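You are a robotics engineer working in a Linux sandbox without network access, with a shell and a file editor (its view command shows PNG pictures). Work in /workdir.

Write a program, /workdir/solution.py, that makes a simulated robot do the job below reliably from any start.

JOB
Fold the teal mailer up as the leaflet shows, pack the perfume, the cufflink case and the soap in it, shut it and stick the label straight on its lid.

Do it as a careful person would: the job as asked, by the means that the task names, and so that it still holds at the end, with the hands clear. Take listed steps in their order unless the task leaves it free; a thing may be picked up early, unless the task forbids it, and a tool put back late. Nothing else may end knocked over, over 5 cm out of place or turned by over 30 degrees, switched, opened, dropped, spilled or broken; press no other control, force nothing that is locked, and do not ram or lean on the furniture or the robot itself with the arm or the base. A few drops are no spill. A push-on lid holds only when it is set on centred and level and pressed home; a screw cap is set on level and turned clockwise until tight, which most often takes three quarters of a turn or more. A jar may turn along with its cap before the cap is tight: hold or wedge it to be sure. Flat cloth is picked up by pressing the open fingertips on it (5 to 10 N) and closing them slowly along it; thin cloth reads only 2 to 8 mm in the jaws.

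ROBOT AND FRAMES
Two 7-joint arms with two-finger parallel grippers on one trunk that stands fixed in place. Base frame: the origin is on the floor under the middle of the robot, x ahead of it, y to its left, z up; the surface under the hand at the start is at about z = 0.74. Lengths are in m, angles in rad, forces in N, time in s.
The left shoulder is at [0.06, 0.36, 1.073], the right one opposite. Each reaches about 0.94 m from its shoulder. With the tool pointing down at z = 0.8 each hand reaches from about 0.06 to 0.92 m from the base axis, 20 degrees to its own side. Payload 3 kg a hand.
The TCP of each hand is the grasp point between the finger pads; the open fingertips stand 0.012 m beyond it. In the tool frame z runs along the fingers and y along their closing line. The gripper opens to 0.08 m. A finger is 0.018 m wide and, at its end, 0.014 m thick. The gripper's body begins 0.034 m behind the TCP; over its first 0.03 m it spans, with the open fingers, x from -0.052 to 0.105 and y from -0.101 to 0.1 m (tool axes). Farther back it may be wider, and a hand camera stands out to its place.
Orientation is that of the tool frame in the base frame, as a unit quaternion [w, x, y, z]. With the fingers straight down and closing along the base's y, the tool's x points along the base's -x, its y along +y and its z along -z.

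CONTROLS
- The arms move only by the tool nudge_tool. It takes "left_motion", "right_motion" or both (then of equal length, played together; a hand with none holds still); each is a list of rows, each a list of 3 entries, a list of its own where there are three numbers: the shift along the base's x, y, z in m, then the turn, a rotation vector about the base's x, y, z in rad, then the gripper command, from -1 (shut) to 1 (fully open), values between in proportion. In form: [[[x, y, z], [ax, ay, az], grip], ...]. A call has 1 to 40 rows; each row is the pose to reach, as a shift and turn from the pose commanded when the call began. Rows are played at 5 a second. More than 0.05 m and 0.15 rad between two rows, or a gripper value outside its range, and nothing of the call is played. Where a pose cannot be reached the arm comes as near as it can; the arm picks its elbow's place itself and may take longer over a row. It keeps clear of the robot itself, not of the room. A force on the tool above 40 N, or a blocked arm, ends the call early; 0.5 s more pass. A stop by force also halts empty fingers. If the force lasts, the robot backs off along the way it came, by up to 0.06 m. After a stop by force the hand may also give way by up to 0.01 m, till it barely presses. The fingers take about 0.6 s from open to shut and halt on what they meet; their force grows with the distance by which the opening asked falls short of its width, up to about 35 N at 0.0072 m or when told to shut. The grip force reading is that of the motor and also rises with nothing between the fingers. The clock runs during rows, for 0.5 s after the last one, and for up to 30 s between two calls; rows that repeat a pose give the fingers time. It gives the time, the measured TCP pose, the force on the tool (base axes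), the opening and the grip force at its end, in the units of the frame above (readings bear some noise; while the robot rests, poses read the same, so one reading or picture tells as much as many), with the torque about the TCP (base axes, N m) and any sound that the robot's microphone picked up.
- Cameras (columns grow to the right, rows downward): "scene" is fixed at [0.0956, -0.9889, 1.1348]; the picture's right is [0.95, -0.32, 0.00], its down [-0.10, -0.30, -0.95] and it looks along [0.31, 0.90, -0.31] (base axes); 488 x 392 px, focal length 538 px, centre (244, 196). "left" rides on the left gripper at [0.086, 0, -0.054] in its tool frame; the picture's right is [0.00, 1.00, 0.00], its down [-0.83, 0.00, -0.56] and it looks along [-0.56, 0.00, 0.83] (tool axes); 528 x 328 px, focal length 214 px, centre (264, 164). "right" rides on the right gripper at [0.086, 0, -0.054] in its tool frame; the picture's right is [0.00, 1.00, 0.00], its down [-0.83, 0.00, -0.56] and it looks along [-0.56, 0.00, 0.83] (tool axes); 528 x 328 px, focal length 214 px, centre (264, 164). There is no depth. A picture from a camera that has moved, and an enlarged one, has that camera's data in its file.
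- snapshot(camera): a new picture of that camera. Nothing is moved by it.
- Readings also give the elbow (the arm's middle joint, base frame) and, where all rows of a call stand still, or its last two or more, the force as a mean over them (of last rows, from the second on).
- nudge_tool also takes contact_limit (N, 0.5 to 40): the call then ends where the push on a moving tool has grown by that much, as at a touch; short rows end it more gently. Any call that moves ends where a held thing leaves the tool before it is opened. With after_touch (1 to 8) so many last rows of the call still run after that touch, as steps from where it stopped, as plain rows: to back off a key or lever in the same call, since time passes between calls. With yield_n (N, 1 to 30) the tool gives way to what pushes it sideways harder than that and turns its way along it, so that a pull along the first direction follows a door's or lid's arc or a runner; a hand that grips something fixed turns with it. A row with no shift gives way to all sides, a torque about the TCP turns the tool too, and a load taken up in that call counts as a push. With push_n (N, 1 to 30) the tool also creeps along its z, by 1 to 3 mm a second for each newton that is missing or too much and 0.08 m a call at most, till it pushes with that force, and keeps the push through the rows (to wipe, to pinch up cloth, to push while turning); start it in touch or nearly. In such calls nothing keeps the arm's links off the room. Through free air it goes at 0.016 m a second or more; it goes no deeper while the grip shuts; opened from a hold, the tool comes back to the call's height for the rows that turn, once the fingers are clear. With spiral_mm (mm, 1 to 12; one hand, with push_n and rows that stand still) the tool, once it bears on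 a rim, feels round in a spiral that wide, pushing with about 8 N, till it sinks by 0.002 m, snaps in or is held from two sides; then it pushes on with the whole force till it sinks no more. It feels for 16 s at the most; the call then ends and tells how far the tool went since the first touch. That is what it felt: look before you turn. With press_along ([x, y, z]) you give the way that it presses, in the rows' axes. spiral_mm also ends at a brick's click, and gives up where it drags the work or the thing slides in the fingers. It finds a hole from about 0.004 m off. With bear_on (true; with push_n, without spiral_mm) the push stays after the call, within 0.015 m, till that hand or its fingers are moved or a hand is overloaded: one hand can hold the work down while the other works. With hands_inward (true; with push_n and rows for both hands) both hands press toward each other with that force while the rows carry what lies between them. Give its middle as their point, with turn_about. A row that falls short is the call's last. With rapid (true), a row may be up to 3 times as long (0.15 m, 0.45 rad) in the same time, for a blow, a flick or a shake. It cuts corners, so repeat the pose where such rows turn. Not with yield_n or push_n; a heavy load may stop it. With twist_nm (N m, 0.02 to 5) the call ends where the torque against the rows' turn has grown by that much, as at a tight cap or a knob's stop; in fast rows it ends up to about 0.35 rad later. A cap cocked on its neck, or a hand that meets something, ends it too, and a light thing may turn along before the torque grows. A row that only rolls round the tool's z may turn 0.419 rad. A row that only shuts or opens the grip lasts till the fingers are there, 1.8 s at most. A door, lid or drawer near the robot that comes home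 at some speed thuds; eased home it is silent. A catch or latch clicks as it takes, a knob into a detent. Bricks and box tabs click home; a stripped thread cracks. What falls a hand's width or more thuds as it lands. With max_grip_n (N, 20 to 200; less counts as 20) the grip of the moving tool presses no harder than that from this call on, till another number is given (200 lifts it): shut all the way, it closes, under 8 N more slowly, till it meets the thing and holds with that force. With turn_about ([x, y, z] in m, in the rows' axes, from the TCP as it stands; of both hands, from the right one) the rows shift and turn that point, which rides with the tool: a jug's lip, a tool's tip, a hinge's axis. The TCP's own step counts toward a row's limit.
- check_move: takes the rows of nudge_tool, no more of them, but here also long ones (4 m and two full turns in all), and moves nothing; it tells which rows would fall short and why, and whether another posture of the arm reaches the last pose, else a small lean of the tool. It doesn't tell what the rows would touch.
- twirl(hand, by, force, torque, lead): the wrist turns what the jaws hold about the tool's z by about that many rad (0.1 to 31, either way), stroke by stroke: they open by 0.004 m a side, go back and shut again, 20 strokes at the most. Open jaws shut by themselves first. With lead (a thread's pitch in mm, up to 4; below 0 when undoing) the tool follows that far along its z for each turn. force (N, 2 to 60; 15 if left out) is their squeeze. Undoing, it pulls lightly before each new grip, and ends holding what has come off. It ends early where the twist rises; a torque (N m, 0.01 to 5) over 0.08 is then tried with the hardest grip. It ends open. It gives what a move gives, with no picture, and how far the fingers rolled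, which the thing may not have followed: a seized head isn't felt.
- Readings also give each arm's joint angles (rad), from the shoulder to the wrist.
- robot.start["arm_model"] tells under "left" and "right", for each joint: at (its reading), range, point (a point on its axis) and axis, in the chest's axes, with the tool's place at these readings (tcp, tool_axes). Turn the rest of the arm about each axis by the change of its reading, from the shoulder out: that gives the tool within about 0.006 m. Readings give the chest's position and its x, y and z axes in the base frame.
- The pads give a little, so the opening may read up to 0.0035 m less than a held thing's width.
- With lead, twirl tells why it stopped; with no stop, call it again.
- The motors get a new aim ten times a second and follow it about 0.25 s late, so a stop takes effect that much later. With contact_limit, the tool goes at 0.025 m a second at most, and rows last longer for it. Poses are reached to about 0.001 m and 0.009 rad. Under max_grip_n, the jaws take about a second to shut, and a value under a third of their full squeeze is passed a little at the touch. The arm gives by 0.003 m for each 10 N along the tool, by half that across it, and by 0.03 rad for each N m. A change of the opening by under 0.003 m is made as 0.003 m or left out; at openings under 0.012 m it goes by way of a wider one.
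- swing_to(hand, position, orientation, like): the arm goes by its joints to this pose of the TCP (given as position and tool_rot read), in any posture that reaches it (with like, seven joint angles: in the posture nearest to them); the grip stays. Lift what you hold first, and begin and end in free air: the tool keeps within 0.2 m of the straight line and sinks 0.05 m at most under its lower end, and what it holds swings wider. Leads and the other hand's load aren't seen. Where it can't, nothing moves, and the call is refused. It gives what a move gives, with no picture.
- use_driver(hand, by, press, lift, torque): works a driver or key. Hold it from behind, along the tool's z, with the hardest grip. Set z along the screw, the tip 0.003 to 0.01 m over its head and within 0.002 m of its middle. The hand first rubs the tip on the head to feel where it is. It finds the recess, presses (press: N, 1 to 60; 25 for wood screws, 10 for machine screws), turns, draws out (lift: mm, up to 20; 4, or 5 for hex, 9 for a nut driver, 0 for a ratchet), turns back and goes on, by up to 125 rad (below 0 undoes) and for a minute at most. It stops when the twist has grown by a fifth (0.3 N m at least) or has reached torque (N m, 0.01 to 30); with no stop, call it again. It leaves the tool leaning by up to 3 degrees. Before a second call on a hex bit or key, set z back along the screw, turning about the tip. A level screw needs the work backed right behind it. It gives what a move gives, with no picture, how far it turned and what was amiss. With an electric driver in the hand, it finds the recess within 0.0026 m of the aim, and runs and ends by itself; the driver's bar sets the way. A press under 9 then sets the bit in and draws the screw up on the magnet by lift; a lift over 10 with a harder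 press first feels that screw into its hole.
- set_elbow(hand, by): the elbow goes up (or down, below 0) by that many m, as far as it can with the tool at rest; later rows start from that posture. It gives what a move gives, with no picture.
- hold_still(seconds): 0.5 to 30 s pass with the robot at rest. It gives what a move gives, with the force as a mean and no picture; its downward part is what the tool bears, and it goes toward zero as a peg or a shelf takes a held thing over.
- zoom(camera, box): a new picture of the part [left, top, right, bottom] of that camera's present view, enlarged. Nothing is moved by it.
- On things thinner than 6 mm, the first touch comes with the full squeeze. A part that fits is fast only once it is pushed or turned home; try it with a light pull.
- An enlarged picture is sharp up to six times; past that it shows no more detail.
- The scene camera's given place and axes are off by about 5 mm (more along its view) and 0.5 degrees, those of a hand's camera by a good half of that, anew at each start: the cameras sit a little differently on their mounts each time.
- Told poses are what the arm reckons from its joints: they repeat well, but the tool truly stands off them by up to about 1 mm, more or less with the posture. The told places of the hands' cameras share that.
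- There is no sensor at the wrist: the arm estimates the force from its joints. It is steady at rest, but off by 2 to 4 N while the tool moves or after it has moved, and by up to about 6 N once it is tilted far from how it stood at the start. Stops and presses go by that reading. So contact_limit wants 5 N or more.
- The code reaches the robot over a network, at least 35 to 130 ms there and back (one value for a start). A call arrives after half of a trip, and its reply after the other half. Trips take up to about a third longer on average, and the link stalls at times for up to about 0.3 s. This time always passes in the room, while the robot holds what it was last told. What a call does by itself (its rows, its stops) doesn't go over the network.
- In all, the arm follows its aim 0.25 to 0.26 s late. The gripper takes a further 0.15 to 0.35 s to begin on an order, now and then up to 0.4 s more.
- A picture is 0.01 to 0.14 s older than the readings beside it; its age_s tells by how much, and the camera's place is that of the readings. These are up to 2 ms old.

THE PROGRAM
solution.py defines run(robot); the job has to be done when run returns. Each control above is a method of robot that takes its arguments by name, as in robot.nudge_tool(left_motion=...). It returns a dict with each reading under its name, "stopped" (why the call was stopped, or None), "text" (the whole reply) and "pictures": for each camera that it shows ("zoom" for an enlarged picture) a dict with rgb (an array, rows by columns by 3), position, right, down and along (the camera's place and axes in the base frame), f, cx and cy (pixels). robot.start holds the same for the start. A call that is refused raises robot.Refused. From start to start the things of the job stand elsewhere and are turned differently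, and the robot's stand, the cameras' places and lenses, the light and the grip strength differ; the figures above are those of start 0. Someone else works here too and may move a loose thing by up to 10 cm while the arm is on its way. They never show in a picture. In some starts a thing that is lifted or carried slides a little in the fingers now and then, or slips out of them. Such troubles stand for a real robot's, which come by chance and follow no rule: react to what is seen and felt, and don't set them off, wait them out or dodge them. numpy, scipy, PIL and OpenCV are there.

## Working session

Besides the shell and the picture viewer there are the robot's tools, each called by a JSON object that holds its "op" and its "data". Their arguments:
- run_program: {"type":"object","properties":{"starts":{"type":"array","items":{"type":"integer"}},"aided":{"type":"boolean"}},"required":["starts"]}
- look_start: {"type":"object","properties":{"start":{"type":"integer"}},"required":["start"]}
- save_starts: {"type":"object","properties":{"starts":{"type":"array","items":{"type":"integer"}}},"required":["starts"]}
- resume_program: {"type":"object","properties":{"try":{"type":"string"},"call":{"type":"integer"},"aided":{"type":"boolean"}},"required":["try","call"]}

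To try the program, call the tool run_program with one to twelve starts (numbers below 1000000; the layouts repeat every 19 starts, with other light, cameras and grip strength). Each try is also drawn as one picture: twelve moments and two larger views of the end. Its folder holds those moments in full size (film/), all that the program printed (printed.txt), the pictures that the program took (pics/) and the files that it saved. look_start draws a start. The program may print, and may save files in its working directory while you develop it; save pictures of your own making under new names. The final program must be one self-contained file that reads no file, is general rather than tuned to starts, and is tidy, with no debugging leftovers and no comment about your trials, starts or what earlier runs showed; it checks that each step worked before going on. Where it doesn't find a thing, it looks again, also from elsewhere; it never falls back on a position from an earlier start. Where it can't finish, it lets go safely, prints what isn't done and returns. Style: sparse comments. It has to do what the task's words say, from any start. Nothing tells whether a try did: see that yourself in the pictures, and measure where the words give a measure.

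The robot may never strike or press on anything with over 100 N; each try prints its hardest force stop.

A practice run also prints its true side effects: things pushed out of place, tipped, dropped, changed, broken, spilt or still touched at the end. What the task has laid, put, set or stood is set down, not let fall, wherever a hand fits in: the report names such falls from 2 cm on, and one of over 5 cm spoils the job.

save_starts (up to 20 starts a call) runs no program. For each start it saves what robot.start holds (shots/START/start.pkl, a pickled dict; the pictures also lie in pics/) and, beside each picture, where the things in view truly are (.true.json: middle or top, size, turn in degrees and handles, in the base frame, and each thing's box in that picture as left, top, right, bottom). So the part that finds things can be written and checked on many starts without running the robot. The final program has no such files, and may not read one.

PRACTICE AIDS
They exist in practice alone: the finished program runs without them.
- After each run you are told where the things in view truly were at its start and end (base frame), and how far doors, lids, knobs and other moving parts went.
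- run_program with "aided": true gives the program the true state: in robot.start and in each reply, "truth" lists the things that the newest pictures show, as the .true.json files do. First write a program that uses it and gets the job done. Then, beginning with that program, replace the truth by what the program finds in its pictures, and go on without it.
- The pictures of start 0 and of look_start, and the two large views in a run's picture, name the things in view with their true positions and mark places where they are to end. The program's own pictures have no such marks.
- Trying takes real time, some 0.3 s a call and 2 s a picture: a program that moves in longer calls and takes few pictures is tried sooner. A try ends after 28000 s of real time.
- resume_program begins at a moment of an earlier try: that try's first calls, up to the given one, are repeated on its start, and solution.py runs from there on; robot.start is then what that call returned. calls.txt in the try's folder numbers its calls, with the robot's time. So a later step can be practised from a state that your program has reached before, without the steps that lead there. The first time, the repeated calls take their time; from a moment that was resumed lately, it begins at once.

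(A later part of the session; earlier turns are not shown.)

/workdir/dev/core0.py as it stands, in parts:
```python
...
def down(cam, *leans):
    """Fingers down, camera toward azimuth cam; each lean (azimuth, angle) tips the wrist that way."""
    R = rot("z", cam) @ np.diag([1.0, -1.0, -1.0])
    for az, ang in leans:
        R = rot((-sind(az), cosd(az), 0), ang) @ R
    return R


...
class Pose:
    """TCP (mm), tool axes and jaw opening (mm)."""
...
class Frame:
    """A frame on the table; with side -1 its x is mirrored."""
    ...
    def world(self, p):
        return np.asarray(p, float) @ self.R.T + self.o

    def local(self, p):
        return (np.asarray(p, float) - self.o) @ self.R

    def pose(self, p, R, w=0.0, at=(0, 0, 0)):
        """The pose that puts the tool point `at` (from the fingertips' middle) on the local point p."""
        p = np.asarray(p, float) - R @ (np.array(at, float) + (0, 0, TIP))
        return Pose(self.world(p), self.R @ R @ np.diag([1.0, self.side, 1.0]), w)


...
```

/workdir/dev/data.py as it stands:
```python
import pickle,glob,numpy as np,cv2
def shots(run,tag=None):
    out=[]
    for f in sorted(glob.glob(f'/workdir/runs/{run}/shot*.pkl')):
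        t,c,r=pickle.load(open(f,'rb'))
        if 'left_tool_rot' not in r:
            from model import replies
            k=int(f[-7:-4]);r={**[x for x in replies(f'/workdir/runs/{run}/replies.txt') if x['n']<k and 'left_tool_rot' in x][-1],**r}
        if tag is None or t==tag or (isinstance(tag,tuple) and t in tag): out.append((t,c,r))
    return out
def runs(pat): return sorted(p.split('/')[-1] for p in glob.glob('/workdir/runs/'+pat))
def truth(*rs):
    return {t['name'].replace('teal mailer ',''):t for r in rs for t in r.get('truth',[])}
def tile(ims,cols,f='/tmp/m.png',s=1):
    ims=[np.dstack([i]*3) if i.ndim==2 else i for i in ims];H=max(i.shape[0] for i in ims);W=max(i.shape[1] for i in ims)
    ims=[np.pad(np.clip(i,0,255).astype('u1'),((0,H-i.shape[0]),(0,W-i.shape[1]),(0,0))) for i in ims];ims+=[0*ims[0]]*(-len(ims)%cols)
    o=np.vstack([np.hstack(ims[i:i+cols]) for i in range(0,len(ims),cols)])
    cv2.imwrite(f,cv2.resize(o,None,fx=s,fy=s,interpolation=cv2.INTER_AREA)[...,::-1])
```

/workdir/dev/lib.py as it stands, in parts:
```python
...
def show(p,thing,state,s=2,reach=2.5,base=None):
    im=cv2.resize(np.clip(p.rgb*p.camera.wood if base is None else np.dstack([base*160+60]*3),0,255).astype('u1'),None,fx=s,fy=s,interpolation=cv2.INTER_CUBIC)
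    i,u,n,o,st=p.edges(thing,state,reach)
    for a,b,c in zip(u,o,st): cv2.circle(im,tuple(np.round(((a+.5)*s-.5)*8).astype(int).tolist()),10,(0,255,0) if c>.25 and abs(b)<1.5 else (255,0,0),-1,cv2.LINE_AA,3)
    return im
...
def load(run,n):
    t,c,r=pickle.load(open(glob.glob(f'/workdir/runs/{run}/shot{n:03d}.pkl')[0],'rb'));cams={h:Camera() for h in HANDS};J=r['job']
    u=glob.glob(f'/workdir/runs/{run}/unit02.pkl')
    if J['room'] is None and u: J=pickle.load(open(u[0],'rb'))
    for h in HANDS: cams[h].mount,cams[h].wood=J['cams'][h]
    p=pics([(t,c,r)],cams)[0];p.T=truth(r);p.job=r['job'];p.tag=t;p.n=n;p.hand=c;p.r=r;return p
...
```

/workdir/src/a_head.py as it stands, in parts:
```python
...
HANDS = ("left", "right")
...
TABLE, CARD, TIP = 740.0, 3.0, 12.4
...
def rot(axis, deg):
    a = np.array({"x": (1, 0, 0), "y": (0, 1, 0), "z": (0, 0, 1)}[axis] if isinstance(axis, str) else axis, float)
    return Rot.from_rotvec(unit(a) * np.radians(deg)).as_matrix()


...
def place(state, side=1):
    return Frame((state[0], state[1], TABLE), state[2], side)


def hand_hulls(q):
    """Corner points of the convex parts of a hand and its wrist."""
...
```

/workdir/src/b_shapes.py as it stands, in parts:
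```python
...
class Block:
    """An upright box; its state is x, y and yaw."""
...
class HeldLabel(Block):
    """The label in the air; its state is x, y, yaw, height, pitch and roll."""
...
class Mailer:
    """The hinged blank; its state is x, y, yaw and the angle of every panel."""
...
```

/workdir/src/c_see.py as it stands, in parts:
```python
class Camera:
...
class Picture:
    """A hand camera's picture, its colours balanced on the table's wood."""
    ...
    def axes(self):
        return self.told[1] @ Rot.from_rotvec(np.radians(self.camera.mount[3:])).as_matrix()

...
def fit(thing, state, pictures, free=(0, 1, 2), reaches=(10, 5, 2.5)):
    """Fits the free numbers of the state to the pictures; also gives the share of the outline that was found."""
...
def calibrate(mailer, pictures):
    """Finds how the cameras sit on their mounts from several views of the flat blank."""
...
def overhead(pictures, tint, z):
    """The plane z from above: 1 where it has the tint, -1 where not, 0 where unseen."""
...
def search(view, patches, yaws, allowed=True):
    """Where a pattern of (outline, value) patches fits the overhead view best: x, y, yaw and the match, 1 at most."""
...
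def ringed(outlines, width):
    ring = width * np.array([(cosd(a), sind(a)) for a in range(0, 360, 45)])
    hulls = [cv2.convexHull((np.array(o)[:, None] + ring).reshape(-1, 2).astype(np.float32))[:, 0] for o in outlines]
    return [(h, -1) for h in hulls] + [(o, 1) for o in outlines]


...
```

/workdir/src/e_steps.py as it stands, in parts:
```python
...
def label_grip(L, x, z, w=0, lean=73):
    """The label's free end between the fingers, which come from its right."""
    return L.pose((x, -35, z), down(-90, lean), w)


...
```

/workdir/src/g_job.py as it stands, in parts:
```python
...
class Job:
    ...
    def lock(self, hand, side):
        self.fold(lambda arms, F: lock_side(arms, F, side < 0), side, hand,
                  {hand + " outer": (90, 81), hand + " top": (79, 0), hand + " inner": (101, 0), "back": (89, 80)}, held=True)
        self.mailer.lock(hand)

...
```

```bash
cd /workdir && cat src/a_head.py; grep -n "def label_grip" -A75 src/e_steps.py; cat /tmp/b.py; cat dev/lib.py; cat dev/hooks.py; cat build
```

```text
import re
from contextlib import suppress

import cv2
import numpy as np
from scipy import ndimage
from scipy.optimize import least_squares
from scipy.spatial.transform import Rotation as Rot

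# Lengths are in mm and angles in degrees.
HANDS = ("left", "right")
SIDE = {"left": -1, "right": 1}
TABLE, CARD, TIP = 740.0, 3.0, 12.4
ELBOW_OUT = 0.45
CELL = 4.0
GRID_X, GRID_Y = np.arange(40, 1040, CELL), np.arange(-760, 740, CELL)


class Trouble(Exception):
    """A step cannot be finished."""


class Stopped(Trouble):
    """A move ended early."""


class Cramped(Stopped):
    """An arm could not follow a move."""


def sind(a):
    return np.sin(np.radians(a))


def cosd(a):
    return np.cos(np.radians(a))


def wrap(a, period=360):
    return (a + period / 2) % period - period / 2


def unit(v):
    return v / (np.linalg.norm(v, axis=-1, keepdims=True) + 1e-12)


def rot(axis, deg):
    a = np.array({"x": (1, 0, 0), "y": (0, 1, 0), "z": (0, 0, 1)}[axis] if isinstance(axis, str) else axis, float)
    return Rot.from_rotvec(unit(a) * np.radians(deg)).as_matrix()


def down(cam, lean=0, toward=0):
    """Fingers down with the camera toward the azimuth cam; the wrist leans toward another azimuth."""
    return rot((-sind(toward), cosd(toward), 0), lean) @ rot("z", cam) @ np.diag([1.0, -1.0, -1.0])


class Pose:
    """TCP, tool axes and jaw opening."""

    def __init__(self, p, R, w=0.0):
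        self.p, self.R, self.w = np.array(p, float), R, w

    def shifted(self, d):
        return Pose(self.p + d, self.R, self.w)

    def up(self, dz):
        return self.shifted((0, 0, dz))

    def jaws(self, w):
        return Pose(self.p, self.R, w)

    def toward(self, o, t):
        v = Rot.from_matrix(o.R @ self.R.T).as_rotvec()
        return Pose(self.p + (o.p - self.p) * t, Rot.from_rotvec(v * t).as_matrix() @ self.R, self.w + (o.w - self.w) * t)

    def gap(self, o):
        return np.array([np.linalg.norm(o.p - self.p), Rot.from_matrix(o.R @ self.R.T).magnitude()])


class Frame:
    """A frame on the table; with side -1 its x is mirrored, so that either hand can work at +x."""

    def __init__(self, o, yaw, side=1):
        self.o, self.yaw, self.side = np.array(o, float), yaw, side
        self.R = rot("z", yaw) @ np.diag([side, 1.0, 1.0])

    def facing(self, side):
        return Frame(self.o, self.yaw, side)

    def world(self, p):
        return np.asarray(p, float) @ self.R.T + self.o

    def local(self, p):
        return (np.asarray(p, float) - self.o) @ self.R

    def pose(self, p, R, w=0.0, at=(0, 0, 0)):
        """The pose that puts the tool point `at` (from the fingertips' middle) on the local point p."""
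        p = np.asarray(p, float) - R @ (np.array(at, float) + (0, 0, TIP))
        return Pose(self.world(p), self.R @ R @ np.diag([1.0, self.side, 1.0]), w)


def place(state, side=1):
    return Frame((state[0], state[1], TABLE), state[2], side)


def hand_hulls(q):
    """Corner points of the convex parts of a hand and its wrist."""
    def box(xs, ys, zs):
        return [(x, y, z) for x in xs for y in ys for z in zs]

    def drum(r, zs):
        return [(r * cosd(a), r * sind(a), z) for a in range(0, 360, 45) for z in zs]

    h = q.w / 2
    parts = [box((-17, 17), (-92, 92), (-46.5,)) + box((-20, 20), (-101, 101), (-56,)) + box((-29, 29), (-96, 96), (-118, -150)),
             box((-52, -30), (-16, 16), (-58, -98)),
             [(x, y, z) for y in (-13, 13) for x, z in ((90, -61), (109, -83), (88, -97), (73, -75), (28, -110), (26, -99))],
             drum(48, (-125, -210)) + drum(58, (-260, -300))]
    for s in (-1, 1):
        parts += [box((-8.8, 8.8), (s * h, s * (h + 13.5)), (0, -18)),
                  box((-8.8, 8.8), (s * (h + 7), s * (h + 15)), (-18,)) + box((-10.5, 10.5), (s * (h + 10), s * (h + 24.5)), (-35, -47))]
    return [(np.array(P) + (0, 0, TIP)) @ q.R.T + q.p for P in parts]
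291:def label_grip(L, x, z, w=0, lean=73):
292-    """The label's free end between the fingers, which come from its right."""
293-    return L.pose((x, -35, z), down(-90, lean), w)
294-
295-
296-def take_label(arms, L):
297-    arms.go({"right": label_grip(L, 60, 190, 34)})
298-    arms.prepare("right", [label_grip(L, 16, 89)])
299-    arms.move({"right": [label_grip(L, 50, 110, 34), label_grip(L, 47, 95, 34), label_grip(L, 45, 89, 34)]})
300-    arms.move({"right": [label_grip(L, 16, 89, w) for w in (34, 28, 22, 16, 12, 0, 0)]}, 8)
301-    arms.move({"right": label_grip(L, 16, 140)}, 6)
302-    arms.move({"right": label_grip(L, 16, 170)}, 15)
303-
304-
305-def show_label(arms, D):
306-    """Holds the label over the lid, right under the left camera."""
307-    arms.go({"right": [label_grip(D, 60, 170, 0, 65), label_grip(D, 16, 135, 0, 65)], "left": D.pose((-85, 0, 175), down(0, 36, 180), 80)})
308-    arms.move({"right": label_grip(D, 16, 112, 0, 65)}, 15)
309-
310-
311-def lay_label(arms, D):
312-    """The right hand sets the label's long edge on the lid and lets go once the left one pins it."""
313-    pin = lambda x, z, lean=26: D.pose((x, 22, 64 + z), down(180, lean, 180), 0, (8, 0, 0))
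314-    held = arms.aim["right"]
315-    low = held.up(TABLE + 85 - held.p[2] - TIP * held.R[2, 2])
316-    arms.go({"left": [arms.aim["left"].shifted(D.R @ (-70, 0, 0)), pin(-160, 110), pin(-80, 60)]})
317-    arms.move({"right": low}, 5)
318-    arms.move({"left": [pin(-20, z) for z in (35, 12, 5, 1, -1, -3, -3)]})
319-    arms.move({"right": [low.jaws(13).shifted(D.R @ (x, 0, z)) for x, z in ((0, 0), (0, 0), (32, 2), (110, 66))]}, 12)
320-    arms.move({"left": [pin(-20, -3, lean) for lean in (20, 14, 8, 3, 0)] + [pin(-20, 6, 0), pin(-20, 20, 0)]})
321-
322-
323-def press_label(arms, D):
324-    on = lambda x, y: D.pose((x, y, 64), down(180))
325-    arms.go({"left": on(-18, 0).up(30)})
326-    arms.move({"left": [on(x, y).up(z) for x in (-18, 0, 18) for y in (0, 27, -27) for z in (12, 4, 1, -1.5, -3.5, -5.5, -5.5, -5.5, 8)]})
327-    arms.move({"left": arms.aim["left"].up(60)})
import re,glob,numpy as np
for f in sorted(glob.glob('/workdir/runs/08[01]*/log.txt')):
    L=open(f).read().split('#### unit 20')
    if len(L)<2: continue
    my=float(re.findall(r'mailer=\d+,-?\d+,\d+,(-?\d+)',L[0])[-1]);o=[]
    for l in L[1].split('\n'):
        m=re.search(r'^\d+ \d+s (\S+) .*label=(\d+),(-?\d+),(\d+),(-?\d+),(\d+)',l)
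        k=re.search(r'mailer=\d+,-?\d+,\d+,(-?\d+)',l)
        if k: my=float(k[1])
        if m and not m[1].startswith('take'): o.append(f"{m[1][:2]}{m[1].split('+')[1]}:{float(m[5])-my:+.0f}/{m[6]}")
        if '>held' in l: v=l.split()[1].split(',');o.append(f"[{float(v[2])-my:+.1f} p{v[4]} r{v[5]} {l.split()[2]}]")
    print(f.split('/')[-2][4:],*[x for x in o if not x.startswith('sh2')])
import glob as _g
for _f in sorted(_g.glob('/workdir/src/*.py')): exec(compile(open(_f).read(),_f,'exec'))
from data import *
np.set_printoptions(precision=1,suppress=True,linewidth=200)
def pose_of(r,h):
    w,x,y,z=r[h+'_tool_rot'];return Pose(np.array(r[h+'_position'])*1000,Rot.from_quat([x,y,z,w]).as_matrix(),r[h+'_width']*1000)
def pics(S,cams):
    return [Picture(r['pictures'][c],cams[c],[P for h in HANDS for P in hand_hulls(pose_of(r,h))[4*(h==c):]]) for t,c,r in S]
def tstate(t): return np.array([t['centre'][0]*1000,t['centre'][1]*1000,t['yaw']])
def show(p,thing,state,s=2,reach=2.5,base=None):
    im=cv2.resize(np.clip(p.rgb*p.camera.wood if base is None else np.dstack([base*160+60]*3),0,255).astype('u1'),None,fx=s,fy=s,interpolation=cv2.INTER_CUBIC)
    i,u,n,o,st=p.edges(thing,state,reach)
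    for a,b,c in zip(u,o,st): cv2.circle(im,tuple(np.round(((a+.5)*s-.5)*8).astype(int).tolist()),10,(0,255,0) if c>.25 and abs(b)<1.5 else (255,0,0),-1,cv2.LINE_AA,3)
    return im
TN={'front':'front wall','back':'back wall','lid':'lid','tuck':'tuck flap'}
for _h in HANDS:
    for _a,_b in(('front ear','front ear'),('back ear','back ear'),('outer','outer wall'),('top','wall top'),('inner','inner wall'),('wing','lid wing')): TN[f'{_h} {_a}']=f'{_h} {_b}'
def ab(n): return ''.join(w[0] for w in TN[n].split()).upper() if n!='lid' else 'LID'
def load(run,n):
    t,c,r=pickle.load(open(glob.glob(f'/workdir/runs/{run}/shot{n:03d}.pkl')[0],'rb'));cams={h:Camera() for h in HANDS};J=r['job']
    u=glob.glob(f'/workdir/runs/{run}/unit02.pkl')
    if J['room'] is None and u: J=pickle.load(open(u[0],'rb'))
    for h in HANDS: cams[h].mount,cams[h].wood=J['cams'][h]
    p=pics([(t,c,r)],cams)[0];p.T=truth(r);p.job=r['job'];p.tag=t;p.n=n;p.hand=c;p.r=r;return p
def true_state(T):
    m=Mailer();m.state[:3]=tstate(T['teal mailer'])
    for a,b in TN.items():
        if b in T: m[a]=T[b]['now']
    return m.state
def groups(run,tag):
    out=[]
    for f in sorted(glob.glob(f'/workdir/runs/{run}/shot*.pkl')):
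        n=int(f[-7:-4])
        if pickle.load(open(f,'rb'))[0].startswith(tag):
            if out and n-out[-1][-1]<=4 and not (len(out[-1])>=4): out[-1].append(n)
            else: out.append([n])
    return out
def raw(p): return np.clip(p.rgb*p.camera.wood,0,255)


# ---- dev hooks
import pickle as _pk, sys as _sys, time as _time, traceback as _tb, base64 as _b64
_TN={'front':'front wall','back':'back wall','lid':'lid','tuck':'tuck flap'}
for _h in HANDS:
    for _a,_b in(('front ear','front ear'),('back ear','back ear'),('outer','outer wall'),('top','wall top'),('inner','inner wall'),('wing','lid wing')): _TN[f'{_h} {_a}']=f'{_h} {_b}'
def _ab(n): return ''.join(w[0] for w in n.split()).upper() if n!='lid' else 'LID'
def _v(x,d=0): return ','.join(f'{a:.{d}f}' for a in np.ravel(x))
def _ts(t): return np.r_[np.array(t['centre'])*1000,t['yaw'],t['tilt']]
class _Done(Exception): pass
_CHEAT=False
class _Rec:
    def __init__(s,r):
        s.r=r;s.start=r.start;s.Refused=r.Refused;s.n=_RESUME['n'] if _RESUME else 0;s.f=open('replies.txt','w');s.l=open('log.txt','w');s.T={};s.seen={};s.t=0;s.job=None;s.note(r.start)
    def log(s,*a): print(*a,file=s.l,flush=True)
    def note(s,o):
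        new={t['name'].replace('teal mailer ',''):t for t in o.get('truth',[])};s.T.update(new);out=''
        s.fresh=getattr(s,'fresh') | set(new) if 'fresh' in s.__dict__ else set()
        for n,t in s.T.items():
            v=np.array([t['now']]) if 'now' in t else _ts(t) if 'tilt' in t else None
            if v is not None and np.abs(v-s.seen.get(n,0)).max()>1.6: s.seen[n]=v;out+=f" {_ab(n) if 'now' in t else n.split()[-1]}={_v(v)}"
        return out
    def __getattr__(s,k):
        def f(**kw):
            fr=_sys._getframe(1)
            while fr.f_code.co_name in('play','move','go','visit','views','picture','<listcomp>','g'): fr=fr.f_back
            where=f'{fr.f_code.co_name}+{fr.f_lineno-fr.f_code.co_firstlineno}'
            s.n+=1
            try: o=getattr(s.r,k)(**kw)
            except s.Refused as e: s.log(s.n,where,'!! REFUSED',k,e);raise
            s.f.write(f'== {s.n} {k}\n'+o.get('text','')+'\n');s.f.flush()
            if k=='snapshot':
                _pk.dump((where,kw['camera'],{**{a:b for a,b in s.job.arms.reply.items() if a!='pictures'},**o,'truth':list(s.T.values()),'job':_state(s.job)}),open(f'shot{s.n:03d}.pkl','wb'));d=s.note(o)
                if d: s.log(s.n,'shot',d)
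            else:
                s.t=o['time_s'];x=' | '.join(l[:110] for l in o['text'].split('\n') if not l.startswith(('stops so far','time_s','left_','right_','chest','left joints allow','right joints allow')))
                F=' '.join(f"{h[0]}F={_v(o[h+'_wrist_force'])}" for h in HANDS if np.linalg.norm(o[h+'_wrist_force'])>7)
                s.log(s.n,f'{s.t:.0f}s',where if k=='nudge_tool' else k,F,s.note(o),'!! '+x if x else '')
            return o
        return f
def _state(j):
    r=j.room
    return _pk.loads(_pk.dumps(dict(n=j.robot.n,cams={h:(c.mount,c.wood) for h,c in j.cameras.items()},mailer=j.mailer.state,blocks=[(b.state,b.foot,b.size) for b in j.goods+[j.label]],
        room=r and (r.front,r.left,np.r_[r.leaflet.o[:2],r.leaflet.yaw]),spots={k:s.spot for k,s in j.stages.items()},pinching=j.pinching,aim={h:(q.p,q.R,q.w) for h,q in j.arms.aim.items()})))
def _restore(j,S):
    for h,c in j.cameras.items(): c.mount,c.wood=S['cams'][h]
    j.mailer.state=S['mailer'].copy();j.pinching=S['pinching'];j.arms.aim={h:Pose(*q) for h,q in S['aim'].items()}
    for b,v in zip(j.goods+[j.label],S['blocks']): b.state,b.foot,b.size=v
    for h,u in (('left',10),('right',13)):
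        if S['i']>u: j.mailer.lock(h)
    j.room=Room(*S['room'],j.label)
    if S['spots']:
        _plan(j)
        for k,s in S['spots'].items(): j.stages[k].spot=s
_plan=Job.plan;_U=dict(i=0,depth=0,trail=[]);_Q={}
def _unit(name):
    f=getattr(Job,name)
    def g(j,*a,**kw):
        R=j.robot;top=not _U['depth']
        if top:
            _U['i']+=1
            if _RESUME and _U['i']<_RESUME['i']: return
            if _RESUME and _U['i']==_RESUME['i']:
                _restore(j,_RESUME)
                if _U['i']>13: _U['depth']+=1;j.look();_U['depth']-=1
            if _U['i']>_UNTIL: raise _Done()
            tag=getattr(a[0],'__name__',str(a[0])[:24]) if a else name;_U['tag']=f"{_U['i']}:{tag}"
            R.log(f"#### unit {_U['i']} {tag} call {R.n}");_pk.dump({**_state(j),'i':_U['i']},open(f"unit{_U['i']:02d}.pkl",'wb'))
        _U['depth']+=1;t0=_time.process_time()
        if name=='look': R.fresh=set()
        try: return f(j,*a,**kw)
        finally:
            _U['depth']-=1;T=R.T;m=j.mailer
            if name in('look','survey'):
                s=f"  >{name} {_v(m.state[:3])} share={_Q.get('fit',0):.2f} ov={_Q.get('overlap',0):.2f} cpu={_time.process_time()-t0:.1f}"
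                if 'teal mailer' in T:
                    s+=' err='+_v(wrap(m.state[:3]-_ts(T['teal mailer'])[[0,1,3]]),1)+''.join(f" {_ab(b)}:{m[a]:.0f}/{T[b]['now']:.0f}" for a,b in _TN.items() if b in T and abs(m[a]-T[b]['now'])>5)
                else: s+=''.join(f' {_ab(b)}={m[a]:.0f}' for a,b in _TN.items() if abs(m[a])>3)
                R.log(s)
                if name=='look' and 'teal mailer' in T and _CHEAT:
                    tr=_ts(T['teal mailer'])[[0,1,3]]
                    if np.abs(wrap(m.state[:3]-tr)).max()>3.5: m.state[:3]=tr;R.log('  !! CHEAT pose')
                    for a,b in _TN.items():
                        if b in R.fresh and abs(m[a]-T[b]['now'])>14: m[a]=T[b]['now'];R.log('  !! CHEAT',a)
            if name=='survey' and j.room: R.log('  room',j.room.front,j.room.left,_v(_state(j)['room'][2]),f"cal={_Q['calibrate']:.2f} lines={_Q['table_lines']:.2f}",*[_v(c.mount,1) for c in j.cameras.values()])
            if name=='plan': R.log('  spots',*[f'{k}:{_v(s.spot[:2])}({s.cost(s.spot[None,:2])[0]:.0f})' for k,s in j.stages.items()],f'cpu={_time.process_time()-t0:.1f}')
            if name=='find':
                b=a[0];R.log(f"  >find {b.name} {_v(b.state) if b.state is not None else ''} match={_Q['search']:.2f} share={_Q.get('fit',0):.2f}",_v(wrap(b.state-_ts(T[b.name])[[0,1,3]],180),1) if b.name in T and b.state is not None else '')
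    setattr(Job,name,g)
for _n in('survey','plan','clear_space','look','fold','lock','retry','stick','find'): _unit(_n)
def _spy(name):
    f=globals()[name]
    def g(*a,**kw):
        o=f(*a,**kw)
        if name=='fit' and isinstance(a[0],HeldLabel): _U['R'].log('  >held',_v(o[0],1),f'{o[1]:.2f}')
        _Q[name]=o[0]/o[1] if name=='overlap' else o[-1] if isinstance(o,tuple) else o;return o
    globals()[name]=g
for _n in('fit','overlap','search','calibrate','table_lines'): _spy(_n)
_run,_init=run,Job.__init__
def _init2(j,robot): _init(j,robot);robot.job=j
Job.__init__=_init2
def run(robot):
    R=_U['R']=_Rec(robot)
    def init(s,*a): R.log('  !!',type(s).__name__,str(a[0])[:70])
    Trouble.__init__=init
    try: _run(R)
    except _Done: pass
    except Exception: R.log(_tb.format_exc());print(_tb.format_exc()[-300:])
    print(_U.get('tag'),f't={R.t:.0f}')
#!/usr/bin/env python3
"""./build [until] [run unit] -> dev solution.py ; ./build final"""
import sys,glob,pickle,base64,os
os.chdir('/workdir');a=sys.argv[1:]
s=''.join(open(f).read() for f in sorted(glob.glob('src/*.py')))
if a!=['final']:
    r='None'
    if len(a)>1:
        d=glob.glob(f'runs/{a[1]}')[0];b=open(f'{d}/unit{int(a[2]):02d}.pkl','rb').read();r=f'__import__("pickle").loads(__import__("base64").b64decode({base64.b64encode(b)!r}))';print(d,'call',pickle.loads(b)['n'])
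    if os.environ.get('FAULT'):
        f=s[s.index('def shut_lid'):s.index('def label_grip')]
        s+='\n\n'+f.replace('def shut_lid','def _bad_shut').replace('(50, 101), (56, 110), (60, 114), (64, 114), (71, 108)','(50, 93), (56, 95), (60, 97), (64, 97), (69, 97)')+open('dev/fault.py').read()
    s+=f'\n_UNTIL={a[0] if a else 99}\n_RESUME={r}\n'+open('dev/hooks.py').read()
open('solution.py','w').write(s);compile(s,'s','exec')
```

```bash
cd /workdir && ls runs/082_start105 runs/082_start105/film | head -40; ls runs | tail -40; python3 /tmp/b.py
```

```text
runs/082_start105:
calls.txt
film
film.png
pics
printed.txt
solution.py

runs/082_start105/film:
00_0s.png
01_37s.png
02_60s.png
03_102s.png
04_155s.png
05_199s.png
06_281s.png
07_359s.png
08_502s.png
09_694s.png
10_776s.png
11_881s.png
076_start15
076_start17
076_start3
076_start7
076_start8
077_start3
078_start3
079_start7
080_start21
080_start23
080_start24
080_start25
080_start26
080_start28
080_start31
080_start37
081_start19
081_start20
081_start22
081_start27
081_start29
081_start32
081_start33
081_start34
081_start35
081_start36
081_start49
081_start50
082_start100
082_start101
082_start102
082_start103
082_start104
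082_start105
082_start106
082_start107
082_start108
082_start109
082_start110
082_start111
start21 sh3:+2/30 [-0.9 p-5.3 r-26.9 0.92] st12:+1/29 [+1.7 p2.7 r-36.2 0.87] st12:+2/30 [+0.9 p1.0 r-38.5 0.84] st12:+2/30 la6:+2/27 la7:+2/38 la8:+2/27 la9:+3/2
start23 sh3:+3/30 [-1.0 p-8.3 r-28.9 1.00] st12:+0/29 [+1.8 p2.8 r-26.8 1.00] [+0.4 p-2.3 r-27.7 0.89] la6:+0/29 la7:+0/39 la8:-2/52 la9:-2/2
start24 sh3:+4/31 [+0.4 p-6.3 r-27.3 1.00] st12:+1/29 [+1.1 p0.4 r-27.2 1.00] la6:+1/29 la7:+2/37 la8:+3/2
start25 sh3:+3/31 [-1.1 p-7.3 r-27.2 1.00] st12:+0/29 [+0.7 p2.4 r-26.0 1.00] st12:+0/29 [-1.0 p-1.7 r-27.1 0.98] la6:+0/29 la7:+0/36 la8:-1/47 la9:+0/2
start28 sh3:+3/31 [-0.7 p-6.8 r-27.3 0.98] st12:+0/29 [+1.3 p1.9 r-26.5 1.00] la6:+1/29 la7:+2/38 la8:+2/34 la9:+3/2
start37 sh3:+1/30 [-2.5 p-6.9 r-27.5 1.00] st12:-1/29 [+0.3 p1.9 r-26.5 1.00] la6:+0/29 la7:+0/37 la8:+1/3
start19 sh3:+2/31 [-2.1 p-7.9 r-28.9 1.00] st12:-1/29 [+0.7 p2.9 r-26.9 1.00] st12:+0/29 [-0.9 p-1.7 r-25.6 1.00] la6:-1/29 la7:+0/40 la8:-2/28 la9:-1/2
start20 sh3:+1/30 [-2.1 p-6.9 r-28.3 1.00] st12:-1/29 [+0.6 p1.4 r-26.6 1.00] la6:+0/29 la7:+0/35 la8:+0/60 la9:-1/2
start22 sh3:+2/31 [-1.0 p-4.6 r-26.2 0.97] st12:+0/29 [-0.3 p-0.4 r-25.3 1.00] la6:+0/29 la7:+0/34 la8:+2/48 la9:+2/2
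start27 sh3:+5/30 [+1.5 p-6.3 r-26.4 1.00] st12:+2/29 [+1.9 p0.6 r-26.5 1.00] la6:+1/29 la7:+1/35 la8:+3/47 la9:+2/2 pr3:+3/2
start29 sh3:+4/30 [-0.7 p-8.7 r-27.7 1.00] st12:+0/29 [+2.5 p4.0 r-26.9 1.00] st12:+1/30 [-0.6 p-2.5 r-28.0 1.00] st12:+1/29 [+1.7 p1.9 r-26.6 1.00] la6:+1/28 la7:+0/36 la8:+0/32 la9:+1/2
start32 sh3:+5/31 [+1.4 p-7.8 r-28.5 1.00] st12:+0/29 [+1.2 p1.3 r-27.2 1.00] la6:+1/30 la7:+1/37 la8:-2/58 la9:-1/2
start33 sh3:+3/31 [-1.7 p-8.5 r-28.6 1.00] st12:+0/29 [+1.7 p3.6 r-26.4 1.00] st12:+0/29 [-0.1 p-0.8 r-26.0 1.00] la6:+0/29 la7:+1/39 la8:+0/52 la9:-1/2
start34 sh3:+4/31 [-0.1 p-8.5 r-27.9 1.00] st12:+0/29 [+1.8 p3.7 r-26.1 1.00] st12:+1/29 [+0.2 p-0.8 r-25.9 1.00] la6:+1/29 la7:+1/36 la8:+1/46 la9:+2/2
start35 sh3:+2/30 [-2.1 p-7.4 r-27.5 1.00] st12:+0/29 [+1.6 p3.1 r-25.6 1.00] st12:+0/29 [-1.0 p-1.8 r-26.8 1.00] st12:+0/29 la6:+0/29 la7:-1/37 la8:+0/60 la9:+0/2
start36 sh3:+3/31 [-0.3 p-7.3 r-28.0 1.00] st12:+0/29 [+1.2 p2.7 r-25.8 1.00] st12:+1/29 [+0.2 p-1.3 r-25.5 1.00] la6:+0/29 la7:+1/37 la8:+1/34 la9:+2/2
start49 sh3:+1/30 [-1.9 p-7.1 r-28.1 1.00] st12:+0/29 [+1.0 p2.4 r-26.1 1.00] la6:+0/29 la7:+1/36 la8:+0/50 la9:+0/2 pr3:-1/2
```

View /workdir/runs/082_start105/film.png

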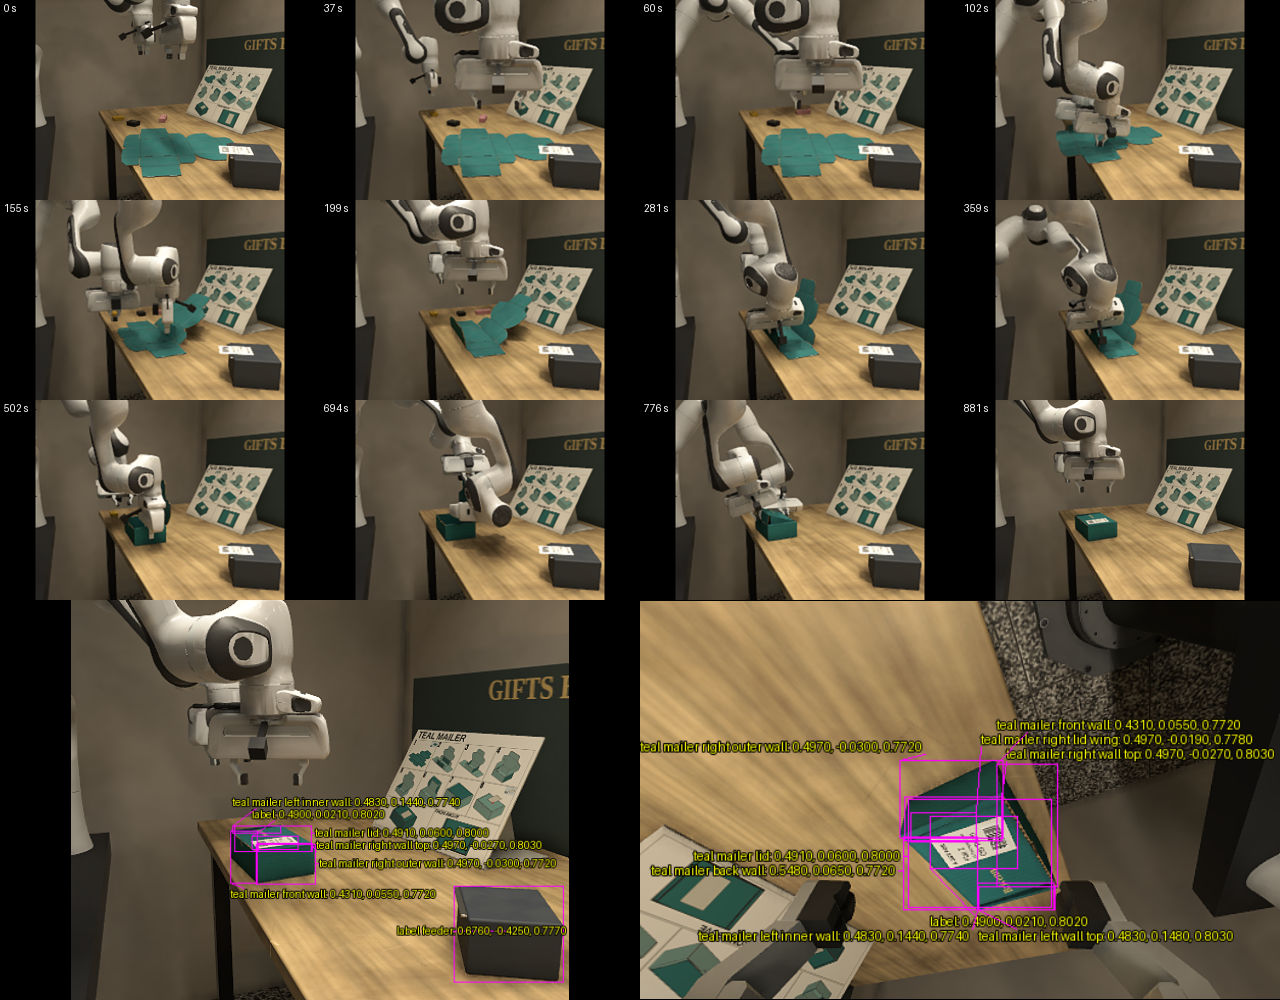

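```bash
cd /workdir && tail -32 runs/082_start105/calls.txt | cut -c1-260; ls runs/082_start105/pics | tail -14; cat runs/082_start105/pics/468_left.json; ls runs/082_start105/pics | head -12; cat src/d_arms.py | sed -n 1,220p
```

```text
411 814.2 s nudge_tool
412 817.6 s nudge_tool
413 820.0 s nudge_tool
414 820.9 s nudge_tool
415 825.9 s nudge_tool
416 826.8 s nudge_tool
417 826.9 s snapshot
418 828.2 s nudge_tool
419 828.2 s snapshot
420 829.4 s nudge_tool
421 829.5 s snapshot
422 830.3 s nudge_tool
423 836.6 s nudge_tool
424 838.4 s nudge_tool
425 840.5 s nudge_tool
426 844.4 s nudge_tool
427 846.4 s nudge_tool
428 847.1 s nudge_tool
429 855.7 s nudge_tool
430 864.2 s nudge_tool
431 865.6 s nudge_tool
432 866.5 s nudge_tool
433 870.3 s nudge_tool
434 872.7 s swing_to
435 872.9 s snapshot
436 872.9 s snapshot
437 875.1 s nudge_tool
438 875.1 s snapshot
439 876.9 s nudge_tool
440 879.0 s nudge_tool
441 879.1 s snapshot
442 880.9 s nudge_tool
468_left.json
468_left.png
470_left.json
470_left.png
472_left.json
472_left.png
487_left.json
487_left.png
488_right.json
488_right.png
490_left.json
490_left.png
493_right.json
493_right.png
{"position": [0.4905, 0.0849, 1.0211], "right": [-0.9967, -0.0812, 0.0008], "down": [-0.0812, 0.9962, -0.0331], "along": [0.002, -0.033, -0.9995], "f": 213.6, "cx": 264.0, "cy": 164.0, "age_s": 0.045}000_left.json
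000_left.png
000_right.json
000_right.png
000_scene.json
000_scene.png
002_left.json
002_left.png
003_right.json
003_right.png
005_left.json
005_left.png


class Chain:
    """Kinematics of one arm."""

    def __init__(self, start, hand):
        self.hand, m = hand, start["arm_model"][hand]
        C, c = np.array(start["chest axes"]).T, np.array(start["chest position"])
        self.at, self.range = np.array(m["at"]), np.array(m["range"])
        self.point, self.axis = (np.array(m["point"]) @ C.T + c) * 1000, unit(np.array(m["axis"]) @ C.T)
        self.tcp, self.R = (C @ m["tcp"] + c) * 1000, C @ np.array(m["tool_axes"]).T

    def forward(self, q):
        """The tool's pose, its Jacobian and the joints' places."""
        R, t, points, axes = np.eye(3), np.zeros(3), [], []
        for p, a, Q in zip(self.point, self.axis, Rot.from_rotvec(self.axis * (q - self.at)[:, None]).as_matrix()):
            points.append(R @ p + t)
            axes.append(R @ a)
            t, R = t + R @ (p - Q @ p), R @ Q
        pose = Pose(R @ self.tcp + t, R @ self.R)
        return pose, np.vstack([np.cross(axes, pose.p - points).T / 300, np.transpose(axes)]), points

    def follow(self, q, goal, steps=2):
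        for _ in range(steps):
            pose, J, _ = self.forward(q)
            error = np.r_[(goal.p - pose.p) / 300, Rot.from_matrix(goal.R @ pose.R.T).as_rotvec()]
            q = q + J.T @ np.linalg.solve(J @ J.T + 1e-3 * np.eye(6), error)
        return q

    def easy(self, goal):
        """The joint angles for a pose with the elbow up and a little out, which keeps the forearms apart."""
        q = self.at
        for pose in route(self.hand, Pose(self.tcp, self.R), goal) + [goal] * 6:
            q = self.follow(q + (q[2] - ELBOW_OUT) * np.array((0.7, 0, -0.7, 0, 0, 0, 0)), pose)
        return q

    def margin(self, q):
        return np.minimum(q - self.range[:, 0], self.range[:, 1] - q)

    def balls(self, q):
        """Middles of balls that stand for the wrist, forearm and elbow, and for the shoulder."""
        pose, J, points = self.forward(q)
        inward, back = SIDE[self.hand] * J[3:, 5], unit(points[3] - points[4])
        forearm = points[4] + np.array([(85, 0), (85, 60), (55, 130), (0, 220), (30, 390)]) @ (inward, back)
        elbow, shoulder = points[3] + np.outer((-55, 55), J[3:, 3]), points[0] + np.outer((-80, 0, 80), J[3:, 1])
        return np.vstack([forearm, elbow, pose.p - 230 * pose.R[:, 2]]), shoulder

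    def trace(self, q, path):
        """The joint angles along a path, as the arm would pick them."""
        return np.array([q := self.follow(q, pose) for pose in spaced([[self.forward(q)[0]] + path])[0]])

    def postures(self, q):
        """Other joint angles that leave the tool where it is."""
        pose = self.forward(q)[0]
        for sign in (1, -1):
            x, way = q, None
            for _ in range(5):
                v = np.linalg.svd(self.forward(x)[1])[2][-1]
                way = v * (sign if way is None else np.sign(v @ way))
                x = self.follow(x + 0.35 * way, pose, 3)
                yield x


def spaced(paths, step=40):
    """Cuts paths that are played together into rows, leaving out their first poses."""
    n = max(map(len, paths))
    paths, rows = [p + p[-1:] * (n - len(p)) for p in paths], [[] for _ in paths]
    for i in range(n - 1):
        k = int(max((p[i].gap(p[i + 1]) / (step, 0.14)).max() for p in paths) - 1e-6) + 1
        for p, out in zip(paths, rows):
            out += [p[i].toward(p[i + 1], (j + 1) / k) for j in range(k)]
    return rows


def lean_and_roll(A, B):
    lean = Rot.align_vectors([B[:, 2]], [A[:, 2]])[0]
    return lean.as_rotvec(), np.degrees(Rot.from_matrix((lean.as_matrix() @ A).T @ B).as_rotvec()[2])


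def route(hand, a, b):
    """Poses from a to b that lean the tool directly and roll it the way that does not wind up the wrist."""
    lean, roll = lean_and_roll(a.R, b.R)
    slack = down(180 + 60 * SIDE[hand])
    unwound = lean_and_roll(slack, b.R)[1] - lean_and_roll(slack, a.R)[1]
    roll = unwound + wrap(roll - unwound)
    n = int(max(np.linalg.norm(b.p - a.p) / 39, np.hypot(np.linalg.norm(lean), np.radians(roll)) / 0.135)) + 1
    return [Pose(a.p + (b.p - a.p) * t, Rot.from_rotvec(lean * t).as_matrix() @ a.R @ rot("z", roll * t), b.w)
            for t in np.arange(1, n + 1) / n]


class Sketch:
    """Stands in for the arms and notes where a step would take the hands."""

    def __init__(self, aim):
        self.aim, self.poses, self.clicks = aim, [], 0

    def measured(self, hand):
        return self.aim[hand]

    def force(self, hand):
        return np.zeros(3)

    def move(self, paths, step=40, **options):
        lists = [[self.aim[h]] + (p if isinstance(p, list) else [p]) for h, p in paths.items()]
        self.play(dict(zip(paths, spaced(lists, step))), **options)

    def go(self, goals, **options):
        """Through free air by way of the given poses."""
        lists = {h: p if isinstance(p, list) else [p] for h, p in goals.items()}
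        self.move({h: sum((route(h, a, b) for a, b in zip([self.aim[h]] + p, p)), []) for h, p in lists.items()}, **options)

    def play(self, rows, **options):
        for hand, poses in rows.items():
            self.poses += poses
            self.aim[hand] = poses[-1]

    def prepare(self, hand, path, alone=True):
        pass

    def unwind(self, hand, leeway=0.7):
        pass


class Arms(Sketch):
    def __init__(self, robot):
        self.robot, self.reply, self.carrying = robot, robot.start, False
        self.chain = {h: Chain(robot.start, h) for h in HANDS}
        super().__init__({h: self.measured(h) for h in HANDS})

    def measured(self, hand):
        w, x, y, z = self.reply[hand + "_tool_rot"]
        return Pose(np.array(self.reply[hand + "_position"]) * 1000, Rot.from_quat([x, y, z, w]).as_matrix(),
                    np.clip(self.reply[hand + "_width"] * 1000, 0, 80))

    def force(self, hand):
        return np.array(self.reply[hand + "_wrist_force"])

    def motion(self, hand, poses):
        a = self.aim[hand]
        return [[((q.p - a.p) / 1000).tolist(), Rot.from_matrix(q.R @ a.R.T).as_rotvec().tolist(),
                 float(np.clip(q.w / 40 - 1, -1, 1))] for q in poses]

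    def play(self, rows, **options):
        while any(rows.values()):
            part = {h: poses[:40] for h, poses in rows.items()}
            try:
                self.reply = self.robot.nudge_tool(**{h + "_motion": self.motion(h, p) for h, p in part.items()}, **options)
            except self.robot.Refused as refusal:
                raise Stopped(str(refusal)) from None
            text = self.reply["text"]
            short = [1000 * float(m) + 200 * float(rad) for m, rad in re.findall(r"short by ([\d.]+) m and ([\d.]+) rad", text)]
            why = self.reply["stopped"] or "out of reach" * (max(short, default=0) > 15)
            row = int((re.findall(r"stopped in row (\d+)", text) or [41])[0])
            self.clicks += " ".join(re.findall(r"heard: (.*)", text)).count("click")
            self.aim.update({h: poses[:row][-1] for h, poses in part.items()})
            for h in HANDS:
                now = self.measured(h).jaws(self.aim[h].w)
                if why or short or now.gap(self.aim[h])[0] > max(1.3, np.linalg.norm(self.force(h))):
                    self.aim[h] = now
            if why and "left the tool" not in why:
                raise (Cramped if short or "robot's body" in why else Stopped)(why)
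            if why and self.carrying:
                self.carrying = False
                raise Stopped(why)
            rows = {h: poses[max(1, row - 1):] for h, poses in rows.items()}

    def visit(self, poses):
        """Takes the hands to poses in the open, keeping their height until they are nearly there."""
        poses = {h: self.uncramped(h, q) for h, q in poses.items()}
        try:
            self.go({h: [self.aloft(h, q), q] for h, q in poses.items()})
        except Cramped:
            for hand, pose in poses.items():
                self.swing(hand, pose)
            self.go(poses)
        for hand in poses:
            self.unwind(hand)

    def aloft(self, hand, q):
        return q.up(max(0, min(self.aim[hand].p[2], TABLE + 210) - q.p[2]))

    def joints(self, hand):
        return np.array(self.reply[hand + "_joint angles"])

    def prepare(self, hand, path, alone=True):
        """In free air, takes a posture from which the path stays inside the joints' ranges and clear of the robot."""
        chain, now = self.chain[hand], self.joints(hand)
        other = [self.chain[h].balls(self.joints(h))[0] for h in HANDS if h != hand and alone]

        def gap(q):
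            forearm, shoulder = chain.balls(q)
            return np.linalg.norm(forearm[:, None] - np.vstack([shoulder, *other]), axis=-1).min() - 110

        def worth(q):
            Q = chain.trace(q, path)
            room = min(0.5, np.delete(chain.margin(Q), 3, 1).min())
            tight = max(0, 45 - min(map(gap, Q[::-4])))
            return room - 0.1 * np.abs(Q[:, 4]).max() - 0.05 * np.linalg.norm(q - now) - tight / 120

        stay = worth(now)
        best = max(chain.easy(self.aim[hand]), *chain.postures(now), key=worth) if stay < 0.3 else now
        if best is not now and worth(best) > stay + 0.08:
            self.swing(hand, self.aim[hand], best)

    def unwind(self, hand, leeway=0.7):
        q = self.joints(hand)
        if not -leeway < q[2] - ELBOW_OUT < 0.7 or abs(q[4]) > 1.7:
            self.swing(hand, self.aim[hand])

    def swing(self, hand, pose, joints=None):
        x, y, z, w = Rot.from_matrix(pose.R).as_quat().tolist()
        like = (self.chain[hand].easy(pose) if joints is None else joints).tolist()
        with suppress(self.robot.Refused):
            self.reply = self.robot.swing_to(hand=hand, position=(pose.p / 1000).tolist(), orientation=[w, x, y, z], like=like)
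            self.aim[hand] = (self.measured(hand) if self.reply["stopped"] else pose).jaws(self.aim[hand].w)

    def uncramped(self, hand, q):
        """The pose, moved away from the shoulder if the elbow cannot fold that far."""
        out = (q.p - 207 * q.R[:, 2] - self.chain[hand].point[0]) * (1, 1, 0)
        return q.shifted(unit(out) * max(0, 315 - np.linalg.norm(out)))
```

```bash
cd /workdir && cat > dev/un.py <<'E'
from lib import *
import json,glob
from PIL import Image
def rawpic(f):
    j=json.load(open(f[:-4]+'.json'));j['rgb']=np.array(Image.open(f).convert('RGB'));return j
CT=np.array([[0,1,0],[-.83,0,-.56],[-.56,0,.83]]).T;CT=CT/np.linalg.norm(CT,axis=0)
def hand_of(j,w=80):
    A=np.array([j['right'],j['down'],j['along']]).T;R=Rot.from_matrix(A@CT.T).as_matrix();return Pose(np.array(j['position'])*1000-R@(86,0,-54),R,w)
def files(run): return [f for f in sorted(glob.glob(f'/workdir/runs/{run}/pics/*.png')) if '/000_' not in f]
def pic(f,cams,others=()):
    j=rawpic(f);h=f[:-4].split('_')[-1];return Picture(j,cams[h],hand_hulls(hand_of(j))[4:]+[P for q in others for P in hand_hulls(q)])
def pair(fs,cams):
    q=[hand_of(rawpic(f)) for f in fs];return [pic(f,cams,[q[1-i]]) for i,f in enumerate(fs)]
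def survey(run):
    F=files(run);cams={h:Camera() for h in HANDS};m=Mailer();P=pair(F[0:2],cams)+pair(F[2:4],cams)+pair(F[4:6],cams)
    m.state[:3],match=search(overhead(P[2:4],'teal',CARD),ringed([p[3] for p in m.panels.values()],25),range(-180,180,4))
    return cams,calibrate(m,P)
def shut_box(run,cams,F):
    m=Mailer();m.lock('left');m.lock('right');m['lid']=90;m['tuck']=90;m['left wing']=m['right wing']=90;return m
E
cat > /tmp/s1.py <<'E'
from un import *
out={}
for n in range(100,112):
    run=f'082_start{n}';cams,sh=survey(run);F=files(run)
    H=[f for f in F[-14:] if f.endswith('left.png') and rawpic(f)['along'][2]<-.995 and rawpic(f)['position'][2]<1.03]
    print(n,round(sh,2),[f.split('/')[-1] for f in H],cams['left'].mount);out[n]=(cams,H)
pickle.dump({n:({h:(c.mount,c.wood) for h,c in cs.items()},H) for n,(cs,H) in out.items()},open('/tmp/h082.pkl','wb'))
E
./py /tmp/s1.py
```

```text
100 0.9 ['476_left.png', '478_left.png'] [ 2.3 -0.7  6.1  0.1 -0.1 -0.4]
101 0.97 ['485_left.png', '487_left.png'] [ 2.3 -1.  -0.9 -0.2  0.  -0.7]
102 0.93 ['481_left.png', '483_left.png', '485_left.png', '487_left.png'] [ 1.  -1.4 -2.2 -0.3 -0.1 -0.1]
103 0.96 ['479_left.png', '481_left.png'] [-2.7 -1.8 -3.9 -0.2  0.1 -0.1]
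104 0.95 ['453_left.png', '455_left.png'] [ 1.1 -0.6 -0.9  0.1 -0.1  0.4]
105 0.96 ['468_left.png', '470_left.png', '472_left.png'] [ 1.   4.4 -3.3  0.1  0.1  0. ]
106 0.96 ['447_left.png', '449_left.png'] [ 1.7  1.   5.4  0.  -0.1  0. ]
107 0.95 ['495_left.png', '497_left.png', '499_left.png'] [ 1.7  1.3 -0.3 -0.3 -0.3 -0.3]
108 0.96 ['467_left.png', '469_left.png', '471_left.png'] [ 1.4 -2.5  0.4  0.2 -0.5  0. ]
109 0.89 ['476_left.png', '478_left.png'] [-1.2 -0.5 -2.6 -0.3  0.2 -0. ]
110 0.97 ['431_left.png', '433_left.png'] [ 0.4 -2.7  0.6 -0.3 -0.4  0.1]
111 0.93 ['485_left.png', '488_left.png', '490_left.png', '492_left.png'] [-0.9 -1.5 -1.4 -0.1 -0.   0. ]
```

```bash
cd /workdir && cat > dev/held.py <<'E'
from un import *
def D_of(q):
    D0=Frame((0,0,TABLE),0);q0=D0.pose((-85,0,175),down(0,36,180),80)
    R=q.R@q0.R.T;yaw=np.degrees(np.arctan2(R[1,0],R[0,0]));o=q.p-rot('z',yaw)@(q0.p-D0.o);return Frame((o[0],o[1],TABLE),yaw)
def cases082():
    for n,(C,H) in pickle.load(open('/tmp/h082.pkl','rb')).items():
        cams={h:Camera() for h in HANDS}
        for h in HANDS: cams[h].mount,cams[h].wood=C[h]
        yield n,cams,H,D_of(hand_of(rawpic(H[0])))
def old(cams,H,D):
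    held=HeldLabel(Block('label','white',(56,84,0),75));q=label_grip(D,16,112,0,65);state=np.r_[D.world((0,0,0))[:2],D.yaw,98,-10,-25]
    for f in H:
        p=pic(f,cams,[q]);state,share=fit(held,state,[p],range(6),(16,8,4,2.5))
        yield p,held,state,share,q
        turn=Rot.align_vectors([D.R[:,1]],[held.axes(state)[:,1]])[0]
        middle=q.p+turn.apply(place(state).world((0,0,state[3]))-q.p)
        shift=D.R@np.clip((-2,0,0)-D.local(middle),(-5,-12,0),(12,12,0))
        q=Pose(q.p+shift,turn.as_matrix()@q.R)
        state=np.r_[(middle+shift)[:2],D.yaw,middle[2]-TABLE,0,state[5]]
E
cat > /tmp/s2.py <<'E'
from held import *
ims=[]
for n,cams,H,D in cases082():
    o=[]
    for p,held,s,sh,q in old(cams,H,D):
        l=D.local(np.r_[s[:2],0]);o.append(f'[{l[0]:.0f},{l[1]:.0f} y{s[2]-D.yaw:+.1f} z{s[3]:.0f} p{s[4]:.0f} r{s[5]:.0f} {sh:.2f}]')
        if n in(105,111,104): ims.append(show(p,held,s,3)[200:800,500:1100])
    print(n,*o)
while len(ims)%3: ims.append(0*ims[0])
Image.fromarray(np.vstack([np.hstack(ims[i:i+3]) for i in range(0,len(ims),3)])).resize((1350,1350)).save('/tmp/m.png')
E
./py /tmp/s2.py
```

```text
100 [-1,3 y-1.9 z101 p-7 r-28 1.00] [-1,1 y+0.4 z105 p2 r-27 0.98]
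101 [3,3 y-0.5 z103 p-7 r-28 1.00] [-1,-1 y+0.5 z107 p1 r-27 1.00]
102 [1,4 y-2.4 z101 p-9 r-29 1.00] [-2,-2 y+1.4 z107 p5 r-27 1.00] [-0,1 y-1.1 z103 p-2 r-27 1.00] [-1,-0 y+0.6 z105 p2 r-26 1.00]
103 [-2,3 y-2.9 z102 p-6 r-27 1.00] [-1,-0 y+0.2 z105 p2 r-24 1.00]
104 [1,7 y-1.1 z102 p-6 r-28 1.00] [-0,-1 y+0.2 z105 p1 r-27 1.00]
105 [-10,-2 y+3.1 z124 p17 r-51 0.62] [-1,-3 y+2.8 z123 p8 r-42 0.61] [-3,-3 y+2.5 z125 p7 r-42 0.62]
106 [-1,5 y-1.8 z104 p-6 r-27 1.00] [-2,1 y+0.2 z107 p1 r-26 1.00]
107 [-1,4 y-2.5 z103 p-9 r-28 1.00] [-3,-0 y+1.9 z109 p4 r-26 1.00] [-1,-1 y-1.2 z105 p-2 r-25 1.00]
108 [1,4 y-1.8 z101 p-6 r-28 1.00] [-1,-1 y+1.0 z106 p2 r-26 1.00] [-1,-1 y-0.8 z102 p-2 r-26 1.00]
109 [2,5 y+0.7 z102 p-8 r-28 1.00] [-1,0 y+0.9 z107 p2 r-26 1.00]
110 [-1,5 y-0.5 z103 p-7 r-27 1.00] [-2,-1 y+0.3 z107 p1 r-26 1.00]
111 [3,9 y-1.8 z102 p-9 r-28 1.00] [-2,0 y+1.8 z108 p4 r-26 1.00] [-2,1 y-1.3 z104 p-3 r-25 1.00] [-2,1 y+0.6 z106 p2 r-26 1.00]
```

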